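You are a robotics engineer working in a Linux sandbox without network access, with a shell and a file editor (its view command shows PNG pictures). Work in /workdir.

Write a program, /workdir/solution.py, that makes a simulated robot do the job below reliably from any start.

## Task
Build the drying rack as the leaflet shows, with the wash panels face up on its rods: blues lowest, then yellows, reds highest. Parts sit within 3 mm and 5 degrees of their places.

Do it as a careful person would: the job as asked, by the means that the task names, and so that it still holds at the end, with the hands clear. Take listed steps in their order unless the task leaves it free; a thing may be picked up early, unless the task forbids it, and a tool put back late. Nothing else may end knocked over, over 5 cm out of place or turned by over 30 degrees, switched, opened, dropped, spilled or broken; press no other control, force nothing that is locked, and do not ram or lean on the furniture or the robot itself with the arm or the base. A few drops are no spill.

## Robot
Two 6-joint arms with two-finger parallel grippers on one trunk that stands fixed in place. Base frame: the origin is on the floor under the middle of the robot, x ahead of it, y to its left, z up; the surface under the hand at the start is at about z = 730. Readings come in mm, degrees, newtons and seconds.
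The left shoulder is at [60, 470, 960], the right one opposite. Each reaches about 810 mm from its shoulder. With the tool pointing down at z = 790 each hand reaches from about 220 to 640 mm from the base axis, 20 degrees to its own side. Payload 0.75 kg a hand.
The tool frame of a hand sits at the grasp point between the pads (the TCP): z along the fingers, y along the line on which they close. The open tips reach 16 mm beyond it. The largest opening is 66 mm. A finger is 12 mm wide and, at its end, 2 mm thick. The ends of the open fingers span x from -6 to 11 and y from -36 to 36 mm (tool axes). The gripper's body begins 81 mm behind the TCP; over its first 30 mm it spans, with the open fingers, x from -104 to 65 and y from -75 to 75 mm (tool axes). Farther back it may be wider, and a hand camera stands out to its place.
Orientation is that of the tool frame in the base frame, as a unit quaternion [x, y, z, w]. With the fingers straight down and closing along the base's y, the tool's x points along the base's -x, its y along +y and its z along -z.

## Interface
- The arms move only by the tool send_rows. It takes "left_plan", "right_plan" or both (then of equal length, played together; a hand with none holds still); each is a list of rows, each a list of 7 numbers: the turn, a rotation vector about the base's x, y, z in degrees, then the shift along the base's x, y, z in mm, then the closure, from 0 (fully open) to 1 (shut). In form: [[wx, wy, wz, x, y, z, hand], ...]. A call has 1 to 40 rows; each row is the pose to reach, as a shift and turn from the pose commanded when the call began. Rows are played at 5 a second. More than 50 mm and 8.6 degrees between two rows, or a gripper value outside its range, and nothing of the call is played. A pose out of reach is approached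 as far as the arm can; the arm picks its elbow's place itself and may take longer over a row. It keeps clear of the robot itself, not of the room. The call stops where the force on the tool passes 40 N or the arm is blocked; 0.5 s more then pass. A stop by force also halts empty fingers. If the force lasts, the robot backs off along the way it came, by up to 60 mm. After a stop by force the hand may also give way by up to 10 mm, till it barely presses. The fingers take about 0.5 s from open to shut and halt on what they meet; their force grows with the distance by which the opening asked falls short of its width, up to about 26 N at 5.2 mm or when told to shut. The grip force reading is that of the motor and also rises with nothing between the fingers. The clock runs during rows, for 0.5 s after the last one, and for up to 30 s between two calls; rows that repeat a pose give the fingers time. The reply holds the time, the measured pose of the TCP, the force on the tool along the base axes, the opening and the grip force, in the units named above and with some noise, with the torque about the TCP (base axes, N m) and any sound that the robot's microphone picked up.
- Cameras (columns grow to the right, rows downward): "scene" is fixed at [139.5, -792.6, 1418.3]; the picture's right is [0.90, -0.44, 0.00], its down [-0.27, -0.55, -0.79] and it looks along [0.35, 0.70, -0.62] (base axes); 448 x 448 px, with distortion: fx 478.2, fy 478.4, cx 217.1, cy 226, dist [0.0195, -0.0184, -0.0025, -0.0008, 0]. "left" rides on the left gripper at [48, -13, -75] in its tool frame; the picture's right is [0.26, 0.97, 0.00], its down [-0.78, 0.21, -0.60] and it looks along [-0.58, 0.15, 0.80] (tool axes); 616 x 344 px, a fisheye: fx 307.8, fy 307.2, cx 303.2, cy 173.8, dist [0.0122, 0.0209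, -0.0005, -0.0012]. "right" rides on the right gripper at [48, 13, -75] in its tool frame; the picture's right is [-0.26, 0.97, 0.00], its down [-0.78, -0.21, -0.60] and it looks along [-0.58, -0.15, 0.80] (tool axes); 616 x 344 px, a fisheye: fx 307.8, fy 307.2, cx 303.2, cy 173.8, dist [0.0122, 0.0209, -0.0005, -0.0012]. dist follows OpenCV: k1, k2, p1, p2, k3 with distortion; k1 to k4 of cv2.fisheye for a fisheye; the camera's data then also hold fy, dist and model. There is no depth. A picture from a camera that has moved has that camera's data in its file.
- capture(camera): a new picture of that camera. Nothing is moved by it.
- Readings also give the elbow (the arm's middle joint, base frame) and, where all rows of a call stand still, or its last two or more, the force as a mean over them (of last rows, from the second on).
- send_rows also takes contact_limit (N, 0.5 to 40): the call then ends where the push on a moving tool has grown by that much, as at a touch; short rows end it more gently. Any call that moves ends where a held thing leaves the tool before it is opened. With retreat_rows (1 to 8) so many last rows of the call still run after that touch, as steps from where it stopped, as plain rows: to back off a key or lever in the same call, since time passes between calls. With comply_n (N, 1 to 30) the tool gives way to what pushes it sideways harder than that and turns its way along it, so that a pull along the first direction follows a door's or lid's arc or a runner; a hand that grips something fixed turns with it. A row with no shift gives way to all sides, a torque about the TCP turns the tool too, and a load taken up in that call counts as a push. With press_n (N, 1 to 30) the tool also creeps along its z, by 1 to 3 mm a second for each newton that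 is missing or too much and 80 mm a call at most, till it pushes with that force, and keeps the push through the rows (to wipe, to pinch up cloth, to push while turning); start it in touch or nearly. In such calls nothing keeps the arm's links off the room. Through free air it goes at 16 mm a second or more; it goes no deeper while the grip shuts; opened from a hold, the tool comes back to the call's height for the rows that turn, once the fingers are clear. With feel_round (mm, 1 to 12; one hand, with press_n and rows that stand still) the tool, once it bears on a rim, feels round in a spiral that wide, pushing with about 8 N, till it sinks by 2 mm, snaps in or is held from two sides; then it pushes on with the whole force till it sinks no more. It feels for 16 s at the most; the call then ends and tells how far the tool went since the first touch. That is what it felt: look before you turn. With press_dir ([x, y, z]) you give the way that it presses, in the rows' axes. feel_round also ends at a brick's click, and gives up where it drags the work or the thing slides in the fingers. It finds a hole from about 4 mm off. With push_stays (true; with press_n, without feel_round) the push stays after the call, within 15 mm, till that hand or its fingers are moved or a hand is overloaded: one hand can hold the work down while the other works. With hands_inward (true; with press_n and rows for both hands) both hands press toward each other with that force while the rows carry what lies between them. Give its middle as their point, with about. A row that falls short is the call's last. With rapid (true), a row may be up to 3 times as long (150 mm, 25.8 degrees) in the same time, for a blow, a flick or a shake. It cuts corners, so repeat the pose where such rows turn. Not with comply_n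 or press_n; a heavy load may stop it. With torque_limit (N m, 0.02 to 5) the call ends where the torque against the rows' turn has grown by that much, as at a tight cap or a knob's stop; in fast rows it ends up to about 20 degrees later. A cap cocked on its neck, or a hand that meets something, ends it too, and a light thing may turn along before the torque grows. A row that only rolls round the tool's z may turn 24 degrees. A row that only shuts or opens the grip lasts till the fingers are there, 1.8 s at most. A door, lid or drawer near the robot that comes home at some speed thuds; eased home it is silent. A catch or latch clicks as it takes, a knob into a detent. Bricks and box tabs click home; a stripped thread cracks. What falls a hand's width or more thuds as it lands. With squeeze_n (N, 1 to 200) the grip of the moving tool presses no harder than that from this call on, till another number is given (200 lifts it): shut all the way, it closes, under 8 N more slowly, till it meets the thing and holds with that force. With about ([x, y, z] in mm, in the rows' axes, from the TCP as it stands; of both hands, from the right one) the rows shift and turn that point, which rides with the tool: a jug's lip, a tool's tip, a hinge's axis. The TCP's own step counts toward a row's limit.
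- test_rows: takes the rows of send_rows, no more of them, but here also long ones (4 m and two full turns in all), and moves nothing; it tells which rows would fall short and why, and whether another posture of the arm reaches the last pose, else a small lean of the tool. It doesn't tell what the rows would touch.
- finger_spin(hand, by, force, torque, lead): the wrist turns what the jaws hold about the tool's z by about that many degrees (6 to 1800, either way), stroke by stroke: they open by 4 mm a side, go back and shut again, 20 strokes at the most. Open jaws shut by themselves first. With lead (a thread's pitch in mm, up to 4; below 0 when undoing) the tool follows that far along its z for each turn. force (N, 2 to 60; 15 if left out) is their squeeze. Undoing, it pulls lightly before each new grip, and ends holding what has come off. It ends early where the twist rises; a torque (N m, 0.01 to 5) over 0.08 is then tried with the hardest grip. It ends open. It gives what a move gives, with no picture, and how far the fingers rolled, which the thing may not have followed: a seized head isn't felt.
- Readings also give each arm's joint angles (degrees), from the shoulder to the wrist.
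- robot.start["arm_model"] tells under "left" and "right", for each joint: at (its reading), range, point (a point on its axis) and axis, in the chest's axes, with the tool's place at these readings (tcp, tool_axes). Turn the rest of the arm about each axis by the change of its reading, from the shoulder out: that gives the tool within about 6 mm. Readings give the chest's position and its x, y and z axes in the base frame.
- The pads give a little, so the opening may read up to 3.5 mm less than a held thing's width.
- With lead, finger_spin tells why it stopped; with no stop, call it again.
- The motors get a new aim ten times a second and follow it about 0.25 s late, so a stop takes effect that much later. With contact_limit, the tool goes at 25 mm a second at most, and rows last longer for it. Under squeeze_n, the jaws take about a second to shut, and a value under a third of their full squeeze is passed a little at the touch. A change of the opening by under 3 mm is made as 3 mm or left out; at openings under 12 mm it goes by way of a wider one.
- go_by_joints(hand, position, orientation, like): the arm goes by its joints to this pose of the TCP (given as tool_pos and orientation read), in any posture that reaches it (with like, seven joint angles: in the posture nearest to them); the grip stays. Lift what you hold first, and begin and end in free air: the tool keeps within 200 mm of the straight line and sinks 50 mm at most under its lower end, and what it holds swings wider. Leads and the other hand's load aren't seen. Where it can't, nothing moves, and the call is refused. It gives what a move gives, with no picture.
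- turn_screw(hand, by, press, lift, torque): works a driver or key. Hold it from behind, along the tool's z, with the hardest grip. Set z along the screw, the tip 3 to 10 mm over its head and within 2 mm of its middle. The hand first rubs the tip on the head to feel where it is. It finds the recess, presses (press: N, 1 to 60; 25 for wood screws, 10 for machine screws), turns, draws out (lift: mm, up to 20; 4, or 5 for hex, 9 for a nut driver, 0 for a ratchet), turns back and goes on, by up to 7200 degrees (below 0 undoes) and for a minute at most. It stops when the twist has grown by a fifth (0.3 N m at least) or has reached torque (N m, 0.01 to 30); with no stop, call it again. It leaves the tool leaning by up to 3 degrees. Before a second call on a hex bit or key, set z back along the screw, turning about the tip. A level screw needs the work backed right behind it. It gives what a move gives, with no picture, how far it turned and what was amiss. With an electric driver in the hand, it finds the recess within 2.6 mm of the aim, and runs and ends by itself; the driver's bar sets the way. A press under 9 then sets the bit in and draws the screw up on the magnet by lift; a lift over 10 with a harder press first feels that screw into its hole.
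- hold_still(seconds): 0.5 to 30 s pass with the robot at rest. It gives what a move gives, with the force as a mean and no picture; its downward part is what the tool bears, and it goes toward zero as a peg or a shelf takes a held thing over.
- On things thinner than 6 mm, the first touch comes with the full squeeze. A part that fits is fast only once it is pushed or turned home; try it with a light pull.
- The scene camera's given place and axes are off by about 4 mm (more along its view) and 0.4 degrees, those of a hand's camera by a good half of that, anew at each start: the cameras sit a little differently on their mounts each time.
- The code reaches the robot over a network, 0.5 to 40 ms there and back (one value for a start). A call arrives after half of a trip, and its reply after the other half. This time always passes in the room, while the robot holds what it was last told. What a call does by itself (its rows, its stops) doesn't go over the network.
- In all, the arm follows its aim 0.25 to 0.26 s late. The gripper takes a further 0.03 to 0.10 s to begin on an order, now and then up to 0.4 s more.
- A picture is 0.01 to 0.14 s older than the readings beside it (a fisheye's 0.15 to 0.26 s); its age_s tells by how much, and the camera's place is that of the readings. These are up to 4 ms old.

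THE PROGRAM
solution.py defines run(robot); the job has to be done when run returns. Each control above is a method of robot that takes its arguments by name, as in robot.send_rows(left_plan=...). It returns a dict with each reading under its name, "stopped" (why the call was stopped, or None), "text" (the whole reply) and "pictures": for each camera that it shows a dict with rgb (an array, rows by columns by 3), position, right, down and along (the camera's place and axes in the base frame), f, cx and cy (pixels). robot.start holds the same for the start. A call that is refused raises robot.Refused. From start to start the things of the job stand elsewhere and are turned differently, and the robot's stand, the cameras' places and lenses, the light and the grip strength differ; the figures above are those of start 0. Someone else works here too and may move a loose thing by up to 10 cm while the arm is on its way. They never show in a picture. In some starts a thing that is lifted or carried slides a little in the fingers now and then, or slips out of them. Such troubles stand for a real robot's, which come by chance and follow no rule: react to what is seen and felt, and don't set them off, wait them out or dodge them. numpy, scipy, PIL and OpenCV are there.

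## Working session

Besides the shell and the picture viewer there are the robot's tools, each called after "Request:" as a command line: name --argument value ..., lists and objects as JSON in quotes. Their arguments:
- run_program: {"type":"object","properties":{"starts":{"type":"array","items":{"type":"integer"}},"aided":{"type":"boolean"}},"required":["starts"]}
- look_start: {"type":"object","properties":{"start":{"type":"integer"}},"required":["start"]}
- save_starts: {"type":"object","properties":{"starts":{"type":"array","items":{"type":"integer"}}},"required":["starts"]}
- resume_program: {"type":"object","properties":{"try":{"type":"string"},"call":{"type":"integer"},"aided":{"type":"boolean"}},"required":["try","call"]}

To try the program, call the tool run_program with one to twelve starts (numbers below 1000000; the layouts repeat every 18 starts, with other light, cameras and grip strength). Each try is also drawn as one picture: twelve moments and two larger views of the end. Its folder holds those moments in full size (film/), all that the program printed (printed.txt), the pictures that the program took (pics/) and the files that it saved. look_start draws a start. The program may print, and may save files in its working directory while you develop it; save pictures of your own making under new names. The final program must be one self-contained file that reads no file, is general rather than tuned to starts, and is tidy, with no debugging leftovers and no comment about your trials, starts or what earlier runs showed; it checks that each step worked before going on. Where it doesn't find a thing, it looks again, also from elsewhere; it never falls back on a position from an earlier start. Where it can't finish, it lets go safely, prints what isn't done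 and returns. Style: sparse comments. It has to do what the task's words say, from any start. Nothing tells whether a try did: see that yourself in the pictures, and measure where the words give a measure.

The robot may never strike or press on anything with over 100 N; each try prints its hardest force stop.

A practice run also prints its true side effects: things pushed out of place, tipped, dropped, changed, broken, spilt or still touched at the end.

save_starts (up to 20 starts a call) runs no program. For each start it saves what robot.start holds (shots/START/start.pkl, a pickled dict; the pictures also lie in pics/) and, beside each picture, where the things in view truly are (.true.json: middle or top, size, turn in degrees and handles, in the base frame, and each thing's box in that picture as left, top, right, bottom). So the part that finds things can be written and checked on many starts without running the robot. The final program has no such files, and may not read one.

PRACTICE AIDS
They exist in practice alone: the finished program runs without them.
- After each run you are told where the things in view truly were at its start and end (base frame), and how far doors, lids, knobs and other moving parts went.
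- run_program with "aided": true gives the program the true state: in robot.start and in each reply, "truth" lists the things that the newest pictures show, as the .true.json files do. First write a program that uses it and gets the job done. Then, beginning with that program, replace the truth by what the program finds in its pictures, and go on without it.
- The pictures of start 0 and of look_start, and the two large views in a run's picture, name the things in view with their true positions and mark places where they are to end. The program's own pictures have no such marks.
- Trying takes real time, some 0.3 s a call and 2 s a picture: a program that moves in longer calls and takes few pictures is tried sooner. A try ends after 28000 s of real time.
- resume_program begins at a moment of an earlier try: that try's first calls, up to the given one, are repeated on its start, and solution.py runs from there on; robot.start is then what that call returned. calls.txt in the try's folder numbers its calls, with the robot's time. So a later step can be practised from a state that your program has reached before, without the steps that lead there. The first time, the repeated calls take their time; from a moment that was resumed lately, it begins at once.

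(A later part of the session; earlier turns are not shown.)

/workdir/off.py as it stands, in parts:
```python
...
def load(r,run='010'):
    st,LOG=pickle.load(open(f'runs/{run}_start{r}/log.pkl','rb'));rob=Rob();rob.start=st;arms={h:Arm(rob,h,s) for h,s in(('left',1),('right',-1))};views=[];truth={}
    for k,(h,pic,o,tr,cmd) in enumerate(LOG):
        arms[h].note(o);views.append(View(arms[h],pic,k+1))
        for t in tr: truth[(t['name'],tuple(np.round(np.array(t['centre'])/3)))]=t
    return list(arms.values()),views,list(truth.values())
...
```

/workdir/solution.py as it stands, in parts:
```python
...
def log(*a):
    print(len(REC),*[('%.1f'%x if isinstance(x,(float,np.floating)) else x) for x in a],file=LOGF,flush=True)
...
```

```bash
cd /workdir && cat > lg.sh <<'EOF'
#!/bin/bash
# lg.sh run from to [pattern]
awk -v a=${2:-0} -v b=${3:-99999} '$1+0>=a && $1+0<=b' runs/$1/log.txt | grep -E "${4:-plan|put|placed|STOP|search|amiss|SOUND|False|None|gripped|cpu|Error}" | sed 's/  */ /g; s/\[ /[/g; s/ \]/]/g' | cut -c1-${W:-150}
EOF
chmod +x lg.sh; ./lg.sh 017_start19; ./lg.sh 017_start7 0 330
```

```text
50 found side [48. 38.8] 35.6 [584.2 257.7 760.] [0. -0. -0.4] False
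50 found side [50.4 31.3] 34.0 [572.7 214.3 760.] [0. -0. 4.5] False
50 found rod [57.6 64.] 79.6 [443.4 235.4 753.5] [-0. -0. -89.4] False
50 found rod [49.7 45.3] 59.9 [403.4 106.6 753.5] [0. 0. -90.3] False
50 found rod [48.5 36.2] 61.8 [403.5 139.1 753.5] [0. 0. -90.7] False
50 plan the left side, 18 mm up 14.0 left from [628.6 305.8 760.] grasp [-46.4 0. 35. 0. -32. 0.] 38
58 gripped 15.0 [-1.1 -0.6 -0.5 0.5 0.3 -0.5]
67 put True [1.1 0.2 0.3 -0.2 -0.3 0.1]
72 placed [0.2 0.1 -0.1 -0.1 -0.1 0.6]
72 plan the right side, 18 mm up 31.1 left from [615.9 217.9 760.] grasp [0. -6.7 42.5 35.2 -35.2 84.9] 50
81 gripped 43.9 [-1. -0.3 -1.1 0.1 -0. -0.2]
89 put False [1.5 -2.1 -1. -0.7 -0.9 0.1]
99 placed [599.2 -35. 777.5]
99 plan the right side, 18 mm up 9.2 right from [599.2 -35. 777.5] grasp [-15.4 0. 35. 0. -32. 0.] 38
110 gripped 15.0 [1. 0.4 -0.9 0.2 -0.1 0.2]
120 put True [1.7 0.3 -0.3 0.2 -0.4 0.3]
125 placed [0.4 -0. -0. 0. -0.1 -0.2]
125 plan the far rod, 48 mm up 11.3 right from [443.2 -50.5 753.5] grasp [-26. 0. 10.4 0. -22. 0.] 28
132 gripped 8.5 [2.3 -2.3 -0.1 -0. -0.2 -0.5]
142 put True [1.9 2.4 -3. 0.7 -0.8 -0.1]
147 seen rod None [50. 20.] [0. 3.] [0. 0. 0. 0. 0. 0.]
149 placed [1.1 1.3 0.1 0. -0. 0.3]
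149 plan the near rod, 48 mm up 8.1 right from [402. -49.3 753.5] grasp [0.9 0. 10.4 0. -12. 0.] 28
156 gripped 8.5 [-1.1 1.9 1.4 0.4 -0.2 -0.1]
170 put True [1.3 0.1 0.8 -0. -0.4 0.]
175 seen rod None [50. 60.] [0. 3.] [0. 0. 0. 0. 0. 0.]
177 seen rod None [50. 77.8] [0. 16.] [-0.6 1.8 0. 0. 0. 0.2]
179 seen rod None [50. 75.] [0. 22.] [-1.1 2.1 0.1 0.1 0. -0.]
179 placed [-0.4 -0.1 -0. 0. 0. -0.4]
179 plan the left ultramarine panel, 52 mm up 23.8 right from [463.4 -334.2 753.5] grasp [-53.5 0. 10.9 0. -42. 0.] 66.0
187 gripped 51.4 [-0.4 0.4 1. -0.2 0.2 0.1]
196 put True [0.1 0.5 -0.8 -0. 0.2 -0.1]
201 seen rod None [50. 37.5] [0. 6.] [0.2 -1.1 0. -0. -0. 0.4]
201 seen rod None [50. 80.] [0. 3.] [0. 0. 0. 0. 0. 0.]
203 seen rod None [50. 71.4] [0. 19.] [-0. 1.4 0.1 0.1 0. 0.9]
205 placed [1.9 0.1 0.3 0.1 -0.1 0.1]
205 plan None 24.0 right from [608.1 -13.7 796.] grasp [-53.5 0. 10.9 0. -42. 0.] 66.0
215 gripped 51.4 [-0.4 -2.1 -0.1 -0. 0.2 -0.3]
223 cpu 62.7
50 plan the left side, 18 mm up 4.4 left from [473.3 460.5 760.] grasp [3. 0. 34.5 0. 0. 0.] 38
58 gripped 15.0 [0.9 -1.7 0.1 0.2 -0. 0.1]
68 put True [0. -0.1 11.6 -0.3 0.1 0.1]
77 put True [0.3 0.7 0.3 0. 0.1 0.3]
82 placed [0.3 0.1 -0. 0. -0. -0.1]
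82 plan the right side, 18 mm up 9.9 left from [528.4 368.7 760.] grasp [-14. 0. 35.1 0. -22. 0.] 38
89 gripped 15.0 [0.9 -0.5 0.5 -0.3 -0.3 -0.1]
97 put True [1. -0.4 0.3 0.1 -0.3 -0.]
102 placed [0.1 -0.4 -0.1 -0.1 0.1 0.1]
102 plan the far rod, 48 mm up 5.5 left from [329.8 340.6 753.5] grasp [3. 0. 10. 0. 0. 0.] 28
129 plan the far rod, 48 mm up 6.0 left from [246.5 55.2 753.5] grasp [0.9 0. 10.4 0. -12. 0.] 28
136 gripped 8.5 [-0.9 -1.5 -1.6 0.2 0.1 -0.2]
143 put True [0.5 0.1 1.7 0.2 0.2 -0.]
148 seen rod None [50. 60.] [0. 3.] [0. 0. 0. 0. 0. 0.]
150 seen rod None [50. 75.] [0. 6.] [0. 0. 0. 0. 0. 0.]
153 placed [-2. -0.5 0.2 -0. 0. 0.2]
153 plan the near rod, 48 mm up 5.4 left from [369.5 340.2 753.5] grasp [3. 0. 10. 0. 0. 0.] 28
195 plan the near rod, 48 mm up 5.6 left from [369.6 340.3 753.5] grasp [-22. 0. 10. 0. 0. 0.] 28
237 plan the near rod, 48 mm up 5.8 left from [286.7 55.2 753.5] grasp [0.9 0. 10.4 0. -12. 0.] 28
239 seen rod False [38.9 80.] [34. 3.] [1.7 0.3 -0. 0. -0. -0.2]
241 seen rod False [40.6 50.] [30. 0.] [1. -0. 0. 0. -0. -1.6]
283 plan the near rod, 48 mm up 5.8 left from [285.1 55.1 753.6] grasp [28. 0. 10. 0. 0. 0.] 28
285 seen rod False [41.9 40.] [29. 3.] [2.6 0.1 0. 0. -0. -1.6]
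327 plan the near rod, 48 mm up 6.7 left from [285. 55.8 753.6] grasp [5. 0. 9.2 0. 12. 0.] 28
```

```bash
cd /workdir && ./lg.sh 017_start7 102 240 "down|seen|look|plan" | head -40;  ./lg.sh 017_start0 0 520; ./lg.sh 017_start19 215 223 "."
```

```text
102 look 33 left [0. 0.2 -0.1 -0.1 0.1 0.1] [0.3 -0.6 0.2] m92/70 b95/42 p74/148 p61/32 p67/123 s92/151 s81/55 s82/85 c98/57
102 seen side True [94.6 88.9] [90. 61.] [0.1 -0.4 -0.1 -0.1 0.1 0.1]
102 seen side True [88. 80.] [48. 38.] [0.4 0.3 0. -0. 0. -0.1]
102 plan the far rod, 48 mm up 5.5 left from [329.8 340.6 753.5] grasp [3. 0. 10. 0. 0. 0.] 28
104 look 34 left [-0.6 -0.2 0. -0.1 -0. -0.] [-0.3 -0.4 -0.1] m95/46 b81/117 s84/147 s92/111 s93/41 s91/106 c85/120 r89/66 r63/40 r67/37 r88/35
104 seen rod True [97.2 80.] [34. 3.] [1.5 0. 0. 0. -0. -0.7]
110 down [-0.3 -0.7 -4.6 0.2 0.1 0.]
118 down [0.9 -0.7 -4.6 -0. -0.2 -0.1]
125 down [0.3 -0.8 -4.7 -0.2 -0.4 -0.2]
129 plan the far rod, 48 mm up 6.0 left from [246.5 55.2 753.5] grasp [0.9 0. 10.4 0. -12. 0.] 28
131 look 35 left [0.2 -0.5 -0. -0.1 0. 0.] [-0.5 0.1 -0.3] m92/52 b97/68 p83/201 p65/201 c89/70 c67/44 r23/37 r86/40
131 seen rod True [72.2 80.] [34. 3.] [2.4 0.2 -0. 0. 0. -0.1]
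135 down [0.1 -0.9 -2.3 0.3 0.1 0.]
138 look 36 left [0. -0.4 0. 0. 0. 0.] [-0.6 0. 0.1] b91/56 p97/40 p71/30 c79/26 c67/50
140 look 37 left [-0.3 0.2 0.2 -0.1 0.1 0.1] [1.3 0.2 0.3] m94/32 b96/30 s91/65 c86/27 c96/50
148 look 38 left [-0. -0.3 0.2 -0. 0. 0.] [0.1 -0. -0.1] m96/29 b70/80 p84/93 s74/161 s87/104 s82/91 s89/167 s92/101 c78/43
148 seen rod None [50. 60.] [0. 3.] [0. 0. 0. 0. 0. 0.]
148 seen side True [94. 92.1] [65. 36.] [0. 0.1 -0. -0. 0. 0.]
148 seen side True [90.3 74.1] [29. 56.] [0.2 -0.4 -0.2 -0.1 0. -0.]
150 look 39 left [-0.4 0.4 0.3 -0. 0.2 0.] [-0.4 -0.2 -0.1] m76/50 b88/86 p68/144 s81/154 s91/117 c92/86 c95/56
150 seen rod None [50. 75.] [0. 6.] [0. 0. 0. 0. 0. 0.]
153 look 40 left [-0. 0. 0. -0. 0.1 -0.] [-0.3 0.4 0.] m96/57 b97/56 p93/77 s90/131 s89/128 s88/141 c96/110 r28/54
153 seen rod True [84.9 72.7] [91. 9.] [-2. -0.5 0.2 -0. -0. 0.2]
153 plan the near rod, 48 mm up 5.4 left from [369.5 340.2 753.5] grasp [3. 0. 10. 0. 0. 0.] 28
155 look 41 left [0.4 -0. 0.1 0. 0.1 -0.1] [0. 0. 0.] m95/42 s91/43 s90/38 r87/74 r87/41
155 seen rod True [93.2 80.] [71. 3.] [0.1 0.1 -0. 0. 0. 0.1]
167 down [0.4 -0.7 -17.2 -0.1 -0.3 -0.2]
179 down [0.1 -1. -17.2 -0.1 0.1 0.1]
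191 down [0.4 -0.8 -16.3 -0.1 0. -0.2]
195 plan the near rod, 48 mm up 5.6 left from [369.6 340.3 753.5] grasp [-22. 0. 10. 0. 0. 0.] 28
197 look 42 left [-0.2 -0.5 0.2 -0.1 -0. 0.1] [0.6 -0.7 0.1] m98/50 b69/145 s90/86 s88/68 s90/110 s91/92 s85/172 c86/120 r72/43 r92/41
197 seen rod True [97.6 60.] [40. 3.] [1.2 -0.2 0. -0. -0. -1.6]
209 down [-0.5 0. -17.2 -0.1 0. -0.1]
221 down [0.4 -0.9 -17.4 -0.1 -0.1 -0.2]
233 down [0.2 -0.3 -16.9 -0. 0.1 -0.1]
237 plan the near rod, 48 mm up 5.8 left from [286.7 55.2 753.5] grasp [0.9 0. 10.4 0. -12. 0.] 28
239 look 43 left [-0.3 -0.3 0. -0.1 0.1 0.] [-0.5 0.4 0.1] m96/48 b95/43 p79/187 p64/66 p62/187 s81/28 c94/120 c84/28 r32/37
239 seen rod False [38.9 80.] [34. 3.] [1.7 0.3 -0. 0. -0. -0.2]
50 found side [56.7 38.5] 40.4 [486.8 218. 760.] [0. 0. 0.2] False
50 found side [52.7 37.5] 39.8 [486.2 170. 760.] [-0. -0. 0.1] False
50 found side [56.3 32.8] 41.2 [486.7 265.9 760.] [0. 0. 0.2] False
50 plan the left side, 18 mm up 7.5 left from [565.9 309.3 760.] grasp [-14. 0. 35.1 0. -22. 0.] 38
57 gripped 14.9 [0.3 -0.6 0.2 0. -0.1 -0.1]
65 put True [0.3 0.2 0.3 -0. -0.1 -0.2]
70 placed [0.3 -0.2 -0.2 -0.1 -0.1 0.3]
70 plan the right side, 18 mm up 14.3 left from [529.2 266.3 760.] grasp [-14. 0. 35.1 0. -22. 0.] 38
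76 gripped 14.9 [0.3 -0.6 0.2 -0.2 -0.1 0.1]
85 put False [0.7 -0.2 0.4 -0.2 0. -0.1]
96 placed [459.3 -42.4 777.4]
96 plan the right side, 18 mm up 5.3 right from [459.3 -42.4 777.4] grasp [1.4 0. 35. 0. -12. 0.] 38
103 gripped 14.9 [1.1 0.1 1.8 0.4 -0.1 -0.1]
113 put True [1.3 -0. 0.4 0. -0.4 -0.2]
118 placed [-0. 0.1 0. 0.1 0. -0.2]
118 plan the far rod, 48 mm up 6.8 right from [307. -43.1 753.5] grasp [0.9 0. 10.4 0. -12. 0.] 28
125 gripped 8.6 [2.4 -0.2 0.6 0. -0.1 -0.2]
136 put True [1.6 1.3 -0.5 0.6 -0.6 0.1]
141 seen rod None [50. 40.] [0. 3.] [0. 0. 0. 0. 0. 0.]
143 placed [0.6 0.3 0. 0. 0. -0.]
143 plan the near rod, 48 mm up 6.0 right from [348.1 -43.3 753.5] grasp [0.9 0. 10.4 0. -12. 0.] 28
152 gripped 8.6 [2.5 -0.7 -0.2 0.1 -0.1 -0.1]
160 put True [0.1 -1.4 3. -0.4 0.1 0.1]
165 base amiss
171 seen rod None [50. 90.] [0. 8.] [-0.2 1.8 -0. 0. 0. -0.]
173 base amiss
181 seen rod None [50. 20.] [0. 3.] [0. 0. 0. 0. 0. 0.]
183 placed [-0.3 -0.3 -0. -0. 0. -0.3]
183 plan the left ultramarine panel, 52 mm up 11.6 right from [369.9 -327.5 753.5] grasp [-15. 0. 11.9 0. -22. 0.] 66.0
204 plan the left ultramarine panel, 52 mm up 11.8 right from [369.8 -327.5 753.5] grasp [-1. 0. 11.9 0. -22. 0.] 66.0
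223 plan the left ultramarine panel, 52 mm up 13.4 right from [370. -327.6 753.5] grasp [-15. 0. 11.9 0. -22. 0.] 60
240 plan the left ultramarine panel, 52 mm up 13.9 right from [369.8 -327.6 753.5] grasp [-1. 0. 11.9 0. -22. 0.] 60
257 plan the left ultramarine panel, 52 mm up 14.1 right from [370. -327.6 753.5] grasp [-16.8 0. 11.6 0. -32. 0.] 66.0
277 plan the left ultramarine panel, 52 mm up 14.1 right from [369.9 -327.6 753.5] grasp [-2.8 0. 11.6 0. -32. 0.] 66.0
296 plan the left ultramarine panel, 52 mm up 14.8 right from [370.1 -327.6 753.5] grasp [-48.1 0. 11.9 0. -12. 0.] 66.0
317 plan the left ultramarine panel, 52 mm up 14.9 right from [370.2 -327.6 753.5] grasp [-3. 0. 17. 0. -22. 0.] 66.0
329 gripped 51.2 [1.5 -0.5 -1.2 -0.2 -0.3 -0.]
339 put True [0.6 0.4 2.2 0.1 -0.4 0.]
344 base amiss
351 seen panel False [73.3 31.2] [133. 62.] [0.9 0.6 0. -0.2 0.2 1.1]
351 seen rod None [50. 85.7] [0. 12.] [-0.3 1.3 -0. -0.1 -0. 0.6]
351 seen rod None [50. 91.7] [0. 10.] [0.2 -0.1 0. 0. -0. -0.3]
354 seen panel False [85.6 28.1] [268. 126.] [0.2 0.7 0.8 0. 0.2 1.6]
354 seen rod None [50. 80.] [0. 18.] [-0.4 1.2 -0. 0. 0. 0.7]
354 seen rod None [50. 93.3] [0. 13.] [-0.2 -0.9 0. 0. 0. 0.1]
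356 base amiss
363 seen panel False [74.1 28.1] [133. 62.] [0.8 0.5 0. -0.2 0.2 1.1]
363 seen rod None [50. 85.7] [0. 12.] [-0.3 1.1 -0. -0.1 -0. 0.7]
363 seen rod None [50. 84.6] [0. 11.] [0.3 -0.4 0. -0. 0. -0.3]
363 search panel [510.3 -7.1 795.9]
368 placed [0. -0. -0. 0. 0. 0.]
368 plan the left ultramarine panel, 52 mm up 12.1 right from [507.3 -5.3 796.5] grasp [-2.8 0. 11.6 0. -32. 0.] 66.0
375 gripped 51.2 [1.6 0.5 2.4 0.4 -0.1 -0.1]
386 put True [-0.2 -0.3 2.5 -0.2 -0.1 0.2]
391 seen rod None [50. 87.5] [0. 6.] [-0.2 1.9 -0. 0. 0. 0.5]
391 seen rod None [50. 80.] [0. 3.] [0. 0. 0. 0. 0. 0.]
393 placed [1. -0.6 0.2 0.1 -0.1 0.]
393 plan the right phthalo panel, 52 mm up 7.3 right from [521.7 -242.4 753.6] grasp [-13.1 0. 11.9 0. -12. 0.] 66.0
399 gripped 51.2 [1.4 0.8 1.2 0.4 -0.5 0.]
407 put False [-0.9 -0.9 0.8 -0.3 0.2 -0.]
412 placed [519.6 -242.6 753.6]
412 plan the right phthalo panel, 52 mm up 7.4 right from [519.6 -242.6 753.6] grasp [0.9 0. 11.9 0. -12. 0.] 66.0
418 gripped 51.2 [3.1 1.5 2.7 0.1 -0.6 0.5]
427 put True [0.1 -0.8 1.8 0.1 -0.2 0.2]
432 seen rod None [50. 66.7] [0. 1.] [0. 0. 0. 0. 0. 0.]
432 seen rod None [50. 80.] [0. 3.] [0. 0. 0. 0. 0. 0.]
434 base amiss
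442 seen rod None [50. 60.] [0. 3.] [0. 0. 0. 0. 0. 0.]
442 seen rod None [50. 80.] [0. 3.] [0. 0. 0. 0. 0. 0.]
444 base amiss
452 seen rod None [50. 60.] [0. 3.] [0. 0. 0. 0. 0. 0.]
452 seen rod None [50. 80.] [0. 3.] [0. 0. 0. 0. 0. 0.]
452 placed [-0.2 -0.5 0.4 0.1 -0. 0.2]
452 plan the left side, 54 mm up 7.7 left from [529.4 218.3 760.] grasp [-14. 0. 35.1 0. -22. 0.] 38
459 gripped 14.9 [0.5 -0.9 -0. -0.1 -0.3 -0.1]
469 put True [1.1 0.1 -0.4 -0.1 -0.3 -0.1]
474 seen rod None [83.3 84.6] [10. 11.] [1.3 -0.4 0. 0. 0. 0.9]
477 seen rod None [81.8 87.5] [9. 14.] [1.4 -1. 0. 0. -0. 1.1]
479 placed [0.9 0.6 0. -0.1 -0.1 0.5]
479 plan the right side, 54 mm up 10.8 left from [529.6 170.3 760.] grasp [1.4 0. 35. 0. -12. 0.] 38
486 gripped 14.9 [0.2 -0.5 1. 0.1 -0.2 -0.2]
493 put False [-1.5 0.7 -0.2 0.2 0.1 -0.]
498 placed [331.1 -41.6 760.]
498 plan the right side, 54 mm up 5.1 right from [331.1 -41.6 760.] grasp [1.4 0. 35. 0. -12. 0.] 38
505 gripped 15.2 [0.9 0.2 -0.1 0.2 -0. -0.2]
513 put True [-1.2 0.3 11.8 0.1 -0. 0.1]
520 put True [0.4 0.1 0.8 -0.2 -0.1 -0.]
215 gripped 51.4 [-0.4 -2.1 -0.1 -0. 0.2 -0.3]
217 look 57 right [-0.2 -0.3 -0.6 0. -0.1 -0.1] [-0.2 0.2 -0.1] m78/21 b57/63 p73/53 p32/148 p59/84 s87/108 s86/54 s87/99 s73/105 s72/22
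217 in hand [69.6 96.9] [67. 30.] [15.8 -0. 6.7 -0.2 17.8 0.]
223 cpu 62.7
```

```bash
cd /workdir && ./lg.sh 017_start0 183 330 "down|plan"; cat > rc.py <<'EOF'
import pickle,numpy as np,sys
np.set_printoptions(precision=1,suppress=True,linewidth=220)
st,rec=pickle.load(open(f'runs/{sys.argv[1]}/rec.pkl','rb'))
for i in range(int(sys.argv[2]),int(sys.argv[3])+1):
    n,k,o=rec[i-1]
    if n=='capture': print(i,n);continue
    h='left' if 'left_plan' in k else 'right';P=np.array(k[h+'_plan'])
    print(i,h[0],len(P),P[-1],np.array(o[h+'_tool_pos']),o[h+'_opening'],'F',np.array(o[h+'_force']),'q',np.delete(o[h+'_joint angles'],2),o['text'].split('1.0]]')[-1].strip()[:200] if len(sys.argv)>4 else '')
EOF
python rc.py 017_start7 105 111 t; python rc.py 017_start7 156 168 t; python rc.py 017_start0 186 192 t
```

```text
183 plan the left ultramarine panel, 52 mm up 11.6 right from [369.9 -327.5 753.5] grasp [-15. 0. 11.9 0. -22. 0.] 66.0
191 down [-1.5 -2.7 -3.6 -0.2 -0.1 -0.2]
195 down [-1.1 -1.4 -4.4 -0. 0.1 0.1]
200 down [-0.4 -2.6 -4.1 -0. 0.1 -0.6]
204 plan the left ultramarine panel, 52 mm up 11.8 right from [369.8 -327.5 753.5] grasp [-1. 0. 11.9 0. -22. 0.] 66.0
209 down [-1.4 -1.7 -4.9 -0. 0.4 -0.8]
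214 down [-1.7 -2.5 -4.5 -0.3 -0.1 -0.3]
219 down [-1.3 -2. -3.9 -0.4 -0.1 -0.2]
223 plan the left ultramarine panel, 52 mm up 13.4 right from [370. -327.6 753.5] grasp [-15. 0. 11.9 0. -22. 0.] 60
229 down [-1. -2.4 -3.8 -0.2 0.1 -0.4]
233 down [-2.1 -2.1 -4.2 -0.2 0.1 -0.1]
236 down [-0.1 -2.8 -3.5 -0.3 -0. -0.9]
240 plan the left ultramarine panel, 52 mm up 13.9 right from [369.8 -327.6 753.5] grasp [-1. 0. 11.9 0. -22. 0.] 60
245 down [-1.6 -1.9 -3.5 -0.3 0.1 -0.2]
249 down [-2.4 -1.2 -3.4 -0.1 0.3 -0.4]
253 down [-1.3 -1.9 -4.2 0. 0.1 -0.3]
257 plan the left ultramarine panel, 52 mm up 14.1 right from [370. -327.6 753.5] grasp [-16.8 0. 11.6 0. -32. 0.] 66.0
264 down [-0.1 -0.7 -4.5 -0.1 0.2 -0.1]
269 down [-0.7 -0.8 -4.5 0.2 0.3 -0.]
273 down [-0.6 0.2 -3.8 0.4 0.4 0.]
277 plan the left ultramarine panel, 52 mm up 14.1 right from [369.9 -327.6 753.5] grasp [-2.8 0. 11.6 0. -32. 0.] 66.0
283 down [0.4 -1. -4. -0.1 0.2 -0.2]
287 down [-0.4 -1.4 -3.6 0.1 0.1 -0.5]
292 down [0.5 1.1 -3.8 -0.1 0. 0.2]
296 plan the left ultramarine panel, 52 mm up 14.8 right from [370.1 -327.6 753.5] grasp [-48.1 0. 11.9 0. -12. 0.] 66.0
303 down [0.1 -0.4 -3.8 0.1 0.1 -0.5]
308 down [-0.9 -0.3 -4. -0. -0. -0.2]
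313 down [-0.5 -0.5 -3.6 0.1 -0. -0.4]
317 plan the left ultramarine panel, 52 mm up 14.9 right from [370.2 -327.6 753.5] grasp [-3. 0. 17. 0. -22. 0.] 66.0
322 down [0.5 -0.1 -3.7 -0. 0.1 -0.3]
325 down [1.2 0.4 -2.5 -0.2 -0.1 0.2]
328 down [0.5 -0.6 -2.2 -0.1 0. -0.2]
105 l 6 [  1.2  -0.3  -1.    3.5   2.8 -43.3   0.6] [334.6 337.5 798.7] 28.0 F [ 0.8 -0.4  0.8] q [ 26.7  12.7 130.7  -2.4  36.  -62.6] 
106 l 11 [ -0.4   0.2   0.1  -0.9  -2.  -14.9   0.6] [331.3 335.4 783.8] 28.0 F [ 1.  -0.2  1.1] q [ 27.1  15.2 131.4  -1.9  32.9 -62.8] 
107 l 11 [-0.1 -0.1  0.4  2.6  0.1  0.   0.6] [335.8 335.6 783.7] 28.0 F [ 0.7 -0.9  0.5] q [ 26.6  15.6 130.7  -1.6  33.1 -63.1] 
108 l 11 [ 0.1  0.  -0.  -1.  -0.   0.   0.6] [332.3 335.5 783.9] 28.0 F [-0.1 -0.6  0.7] q [ 27.1  15.2 131.4  -2.2  32.9 -62. ] 
109 l 11 [-0.   0.  -0.1  0.5 -0.   0.   0.6] [333.4 336.5 783.7] 28.0 F [ 0.9 -0.7  1.5] q [ 26.7  15.3 131.3  -1.8  32.7 -62.9] 
110 l 4 [ -0.    0.1  -0.1  -0.2  -0.5 -15.7   0.6] [334.  336.  768.6] 28.0 F [ 1.2 -0.6  0.3] q [ 26.7  18.1 131.3  -1.8  29.8 -62.9] 
111 l 3 [-0.6 -1.5  0.   8.6 -3.9 24.2  0.6] [335.7 336.2 784.6] 28.0 F [-1.2  0.5 -1.6] q [ 26.6  15.4 130.7  -2.2  33.2 -62.5] 
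156 l 6 [  0.3   1.    0.5   0.5  -0.9 -34.2   0.6] [370.4 341.3 810.4] 27.4 F [0.3 0.3 1. ] q [ 23.   14.9 123.4  -1.1  41.1 115.1] 
157 l 11 [  0.4  -0.4  -1.    0.9   0.7 -14.9   0.6] [371.6 339.1 796.1] 27.4 F [ 0.1 -0.3  1.2] q [ 23.6  17.2 123.7  -2.3  38.1 115.4] 
158 l 11 [-0.3  0.3  0.8 -0.3  2.1  0.   0.6] [371.4 341.5 796.8] 27.4 F [ 0.2 -0.9  1.2] q [ 23.1  17.1 123.8  -1.7  38.4 115. ] 
159 l 11 [ 0.  -0.   0.1 -0.1 -0.1  0.   0.6] [370.6 341.7 796.2] 27.4 F [ 0.7 -0.5  1. ] q [ 23.   17.1 124.   -1.6  38.3 115. ] 
160 l 11 [ 0.  -0.  -0.   0.2 -0.1  0.   0.6] [371.9 341.5 796.7] 27.4 F [-0.4  0.2  1.1] q [ 23.   17.1 123.8  -1.7  38.2 115.1] 
161 l 11 [ 0.   0.   0.  -0.2 -0.1  0.   0.6] [369.9 342.  795.1] 27.4 F [-0.4  0.   0.5] q [ 23.1  17.2 124.1  -1.6  38.2 115.1] 
162 l 11 [-0.  -0.1 -0.1  0.5 -0.2  0.   0.6] [372.2 340.9 795.7] 27.4 F [ 0.5 -0.1  1.1] q [ 23.1  17.4 123.6  -1.9  38.3 115.4] 
163 l 11 [-0.   0.  -0.  -0.3  0.1  0.   0.6] [370.6 340.5 796. ] 27.4 F [ 0.5 -0.4  1.1] q [ 23.3  17.1 123.9  -1.7  38.1 115.4] 
164 l 11 [ 0.   0.  -0.   0.2  0.2  0.   0.6] [370.9 340.6 796.1] 27.4 F [ 0.4 -0.1  2.4] q [ 23.1  17.2 123.8  -1.5  38.4 115.1] 
165 l 11 [ 0.1 -0.1 -0.   0.1  0.2  0.   0.6] [370.2 342.5 795.4] 27.4 F [-0.4  0.   0.7] q [ 23.   17.2 124.1  -1.7  38.1 115.1] 
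166 l 11 [-0.  -0.1 -0.   0.4 -0.4  0.   0.6] [371.5 341.1 797.6] 27.4 F [ 0.2 -0.2  0.8] q [ 23.1  16.9 123.9  -1.7  38.2 115.4] 
167 l 4 [ -0.    0.1  -0.1  -0.4  -0.1 -15.7   0.6] [370.7 341.8 781. ] 27.4 F [-0.2 -0.4  0.3] q [ 23.   19.6 124.   -1.7  35.9 115.2] 
168 l 3 [-0.5 -1.5  0.1  8.7 -3.3 25.   0.6] [373.2 341.5 796.5] 27.4 F [ 0.  -0.1 -1. ] q [ 22.9  17.3 123.4  -1.6  38.5 114.8] 
186 r 6 [ -0.6   2.4  -0.6  11.3  -3.7 -39.3   0. ] [ 352.1 -330.4  798.2] 65.7 F [-0.6 -0.2  0.9] q [ 33.7  10.4 140.2 -50.6  17.3  77.9] 
187 r 11 [  0.3   0.1   0.1  -1.3   1.9 -14.8   0. ] [ 351.8 -330.9  781.8] 65.7 F [2.1 0.4 1.2] q [ 33.6  13.9 140.6 -61.6  15.   89.7] 
188 r 12 [-0.   0.   0.   0.5 -0.1  0.   0. ] [ 353.3 -332.2  781.8] 65.7 F [ 0.4 -0.7  0.7] q [ 33.   13.9 140.3 -59.2  14.9  87. ] 
189 r 12 [-0.2 -0.1  0.1 -0.6  0.6  0.   0. ] [ 350.8 -330.2  781.3] 65.7 F [0.5 0.2 0.8] q [ 33.5  13.9 140.7 -61.3  14.6  89.4] 
190 r 12 [-0.1 -0.  -0.   0.5 -0.3  0.   0. ] [ 352.9 -331.2  781.8] 65.7 F [ 0.1 -0.1  1.3] q [ 33.7  13.9 140.4 -61.9  15.4  89.8] 
191 r 4 [  0.7  -0.8  -0.    6.    4.5 -11.8   0. ] [ 354.1 -327.9  767.3] 65.7 F [-1.4 -1.   1.2] q [ 33.6  17.3 140.  -72.   13.6 100.3] 
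192 r 3 [ 0.1 -0.8 -0.2  2.5  0.1 20.9  0. ] [ 353.3 -328.4  782. ] 65.7 F [ 0.  -0.4 -1.3] q [ 33.7  14.  140.1 -60.1  14.9  88.2] 
```

```bash
cd /workdir && cat > t18.py <<'EOF'
import pickle,numpy as np,sys
np.set_printoptions(precision=1,suppress=True,linewidth=220)
for run in sys.argv[1:]:
  st,rec=pickle.load(open(f'runs/{run}/rec.pkl','rb'))
  for h in('left','right'):
    cmd=np.zeros(3);L=[]
    for i,(n,k,o) in enumerate(rec):
        if h+'_plan' in k:
            cmd=cmd+np.array(k[h+'_plan'][-1][3:6]);L.append((i+1,'press_n' in k,cmd-o[h+'_tool_pos'],np.array(o[h+'_tool_pos']),len(k[h+'_plan']),o[h+'_force']))
    for j,l in enumerate(L):
        if l[1] and j+12<len(L):
            # offset while descending in free air before, and the next time
            nxt=[m for m in L[j+4:j+30] if m[4] in(11,12)]
            if nxt: print(run,h,l[0],'sunk %.1f'%(L[j-1][3][2]-l[3][2]),'offset change',nxt[0][2]-L[j-1][2],'F',l[5],'then dz',(L[j+1][3]-l[3]),L[j+2][3]-l[3])
EOF
python t18.py 017_start7 017_start0 | head -30
```

```text
017_start7 left 68 sunk 2.1 offset change [0.2 0.7 1.7] F [-1.3, -0.3, 3.6] then dz [ 1.1  1.4 21.7] [-56.5   0.4  77. ]
017_start7 left 77 sunk 12.5 offset change [-0.9  1.5  8. ] F [0.2, -1.2, 2.4] then dz [-2.   2.9 -1. ] [ 0.5  0.5 34.5]
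017_start7 left 97 sunk 10.4 offset change [-3.   2.3  1.6] F [-0.4, -1.0, 1.5] then dz [-1.6  2.9 -1.3] [-1.   1.1 31.6]
017_start7 left 143 sunk 10.8 offset change [-3.2  2.   1.4] F [0.7, -1.7, 2.9] then dz [-2.8  2.6 -2.8] [ 0.   0.6 36. ]
017_start7 right 555 sunk 17.0 offset change [ 4.2 -1.4 35.9] F [-1.8, -4.2, 5.9] then dz [-3.6 -2.8 -5.1] [-3.4  0.5 25.1]
017_start0 left 65 sunk 12.0 offset change [-1.3  1.7  6.6] F [-0.7, -1.9, 3.9] then dz [-3.4  4.9 -0.7] [ 0.2 -0.3 31.9]
017_start0 left 85 sunk 5.3 offset change [ 0.5 -0.4 21.2] F [-2.9, 3.3, 4.1] then dz [-1.6  1.9 -2.6] [ 0.4  0.6 27.1]
017_start0 left 469 sunk 13.2 offset change [0.6 1.2 8.1] F [1.3, -1.8, 3.1] then dz [-3.8  3.2 -1.1] [-2.   0.2 32.2]
017_start0 left 493 sunk 5.2 offset change [-0.9  3.3  1.1] F [-1.7, 2.6, 2.9] then dz [-0.9  3.4 -1. ] [ 0.2 -1.5 31.3]
017_start0 right 113 sunk 12.1 offset change [ 0.4 -1.2  8.1] F [1.3, -0.1, 2.0] then dz [-4.6 -2.  -0.8] [-2.7  1.2 33. ]
017_start0 right 136 sunk 14.2 offset change [ 0.5 -0.5 11.4] F [1.9, 0.2, 5.3] then dz [-4.3 -4.5 -2.7] [-2.6 -0.3 28.6]
017_start0 right 160 sunk 10.0 offset change [ 0.3 -1.2 10.6] F [-1.3, -2.8, 2.8] then dz [-3.5 -1.1 -1.8] [-1.3  3.1 29.2]
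017_start0 right 513 sunk 0.8 offset change [ 0.2 -1.1  3. ] F [-0.6, -1.8, 4.2] then dz [ 0.3  1.1 15.9] [-71.3  -0.4  59.5]
```

```bash
cd /workdir; wc -l s/*.py; ls runs | tail -20
```

```text
   84 s/a_geo.py
   48 s/b_kin.py
  133 s/c_shapes.py
  210 s/d_view.py
  107 s/e_find.py
  140 s/f_arm.py
  119 s/g_plan.py
  186 s/h_table.py
  427 s/i_build.py
 1454 total
010_start100
010_start120
010_start140
010_start161
010_start19
010_start38
010_start61
010_start80
011_start0
012_start3
013_start3
014_start3
015_start0
015_start6
016_start0
016_start11
016_start6
017_start0
017_start19
017_start7
```

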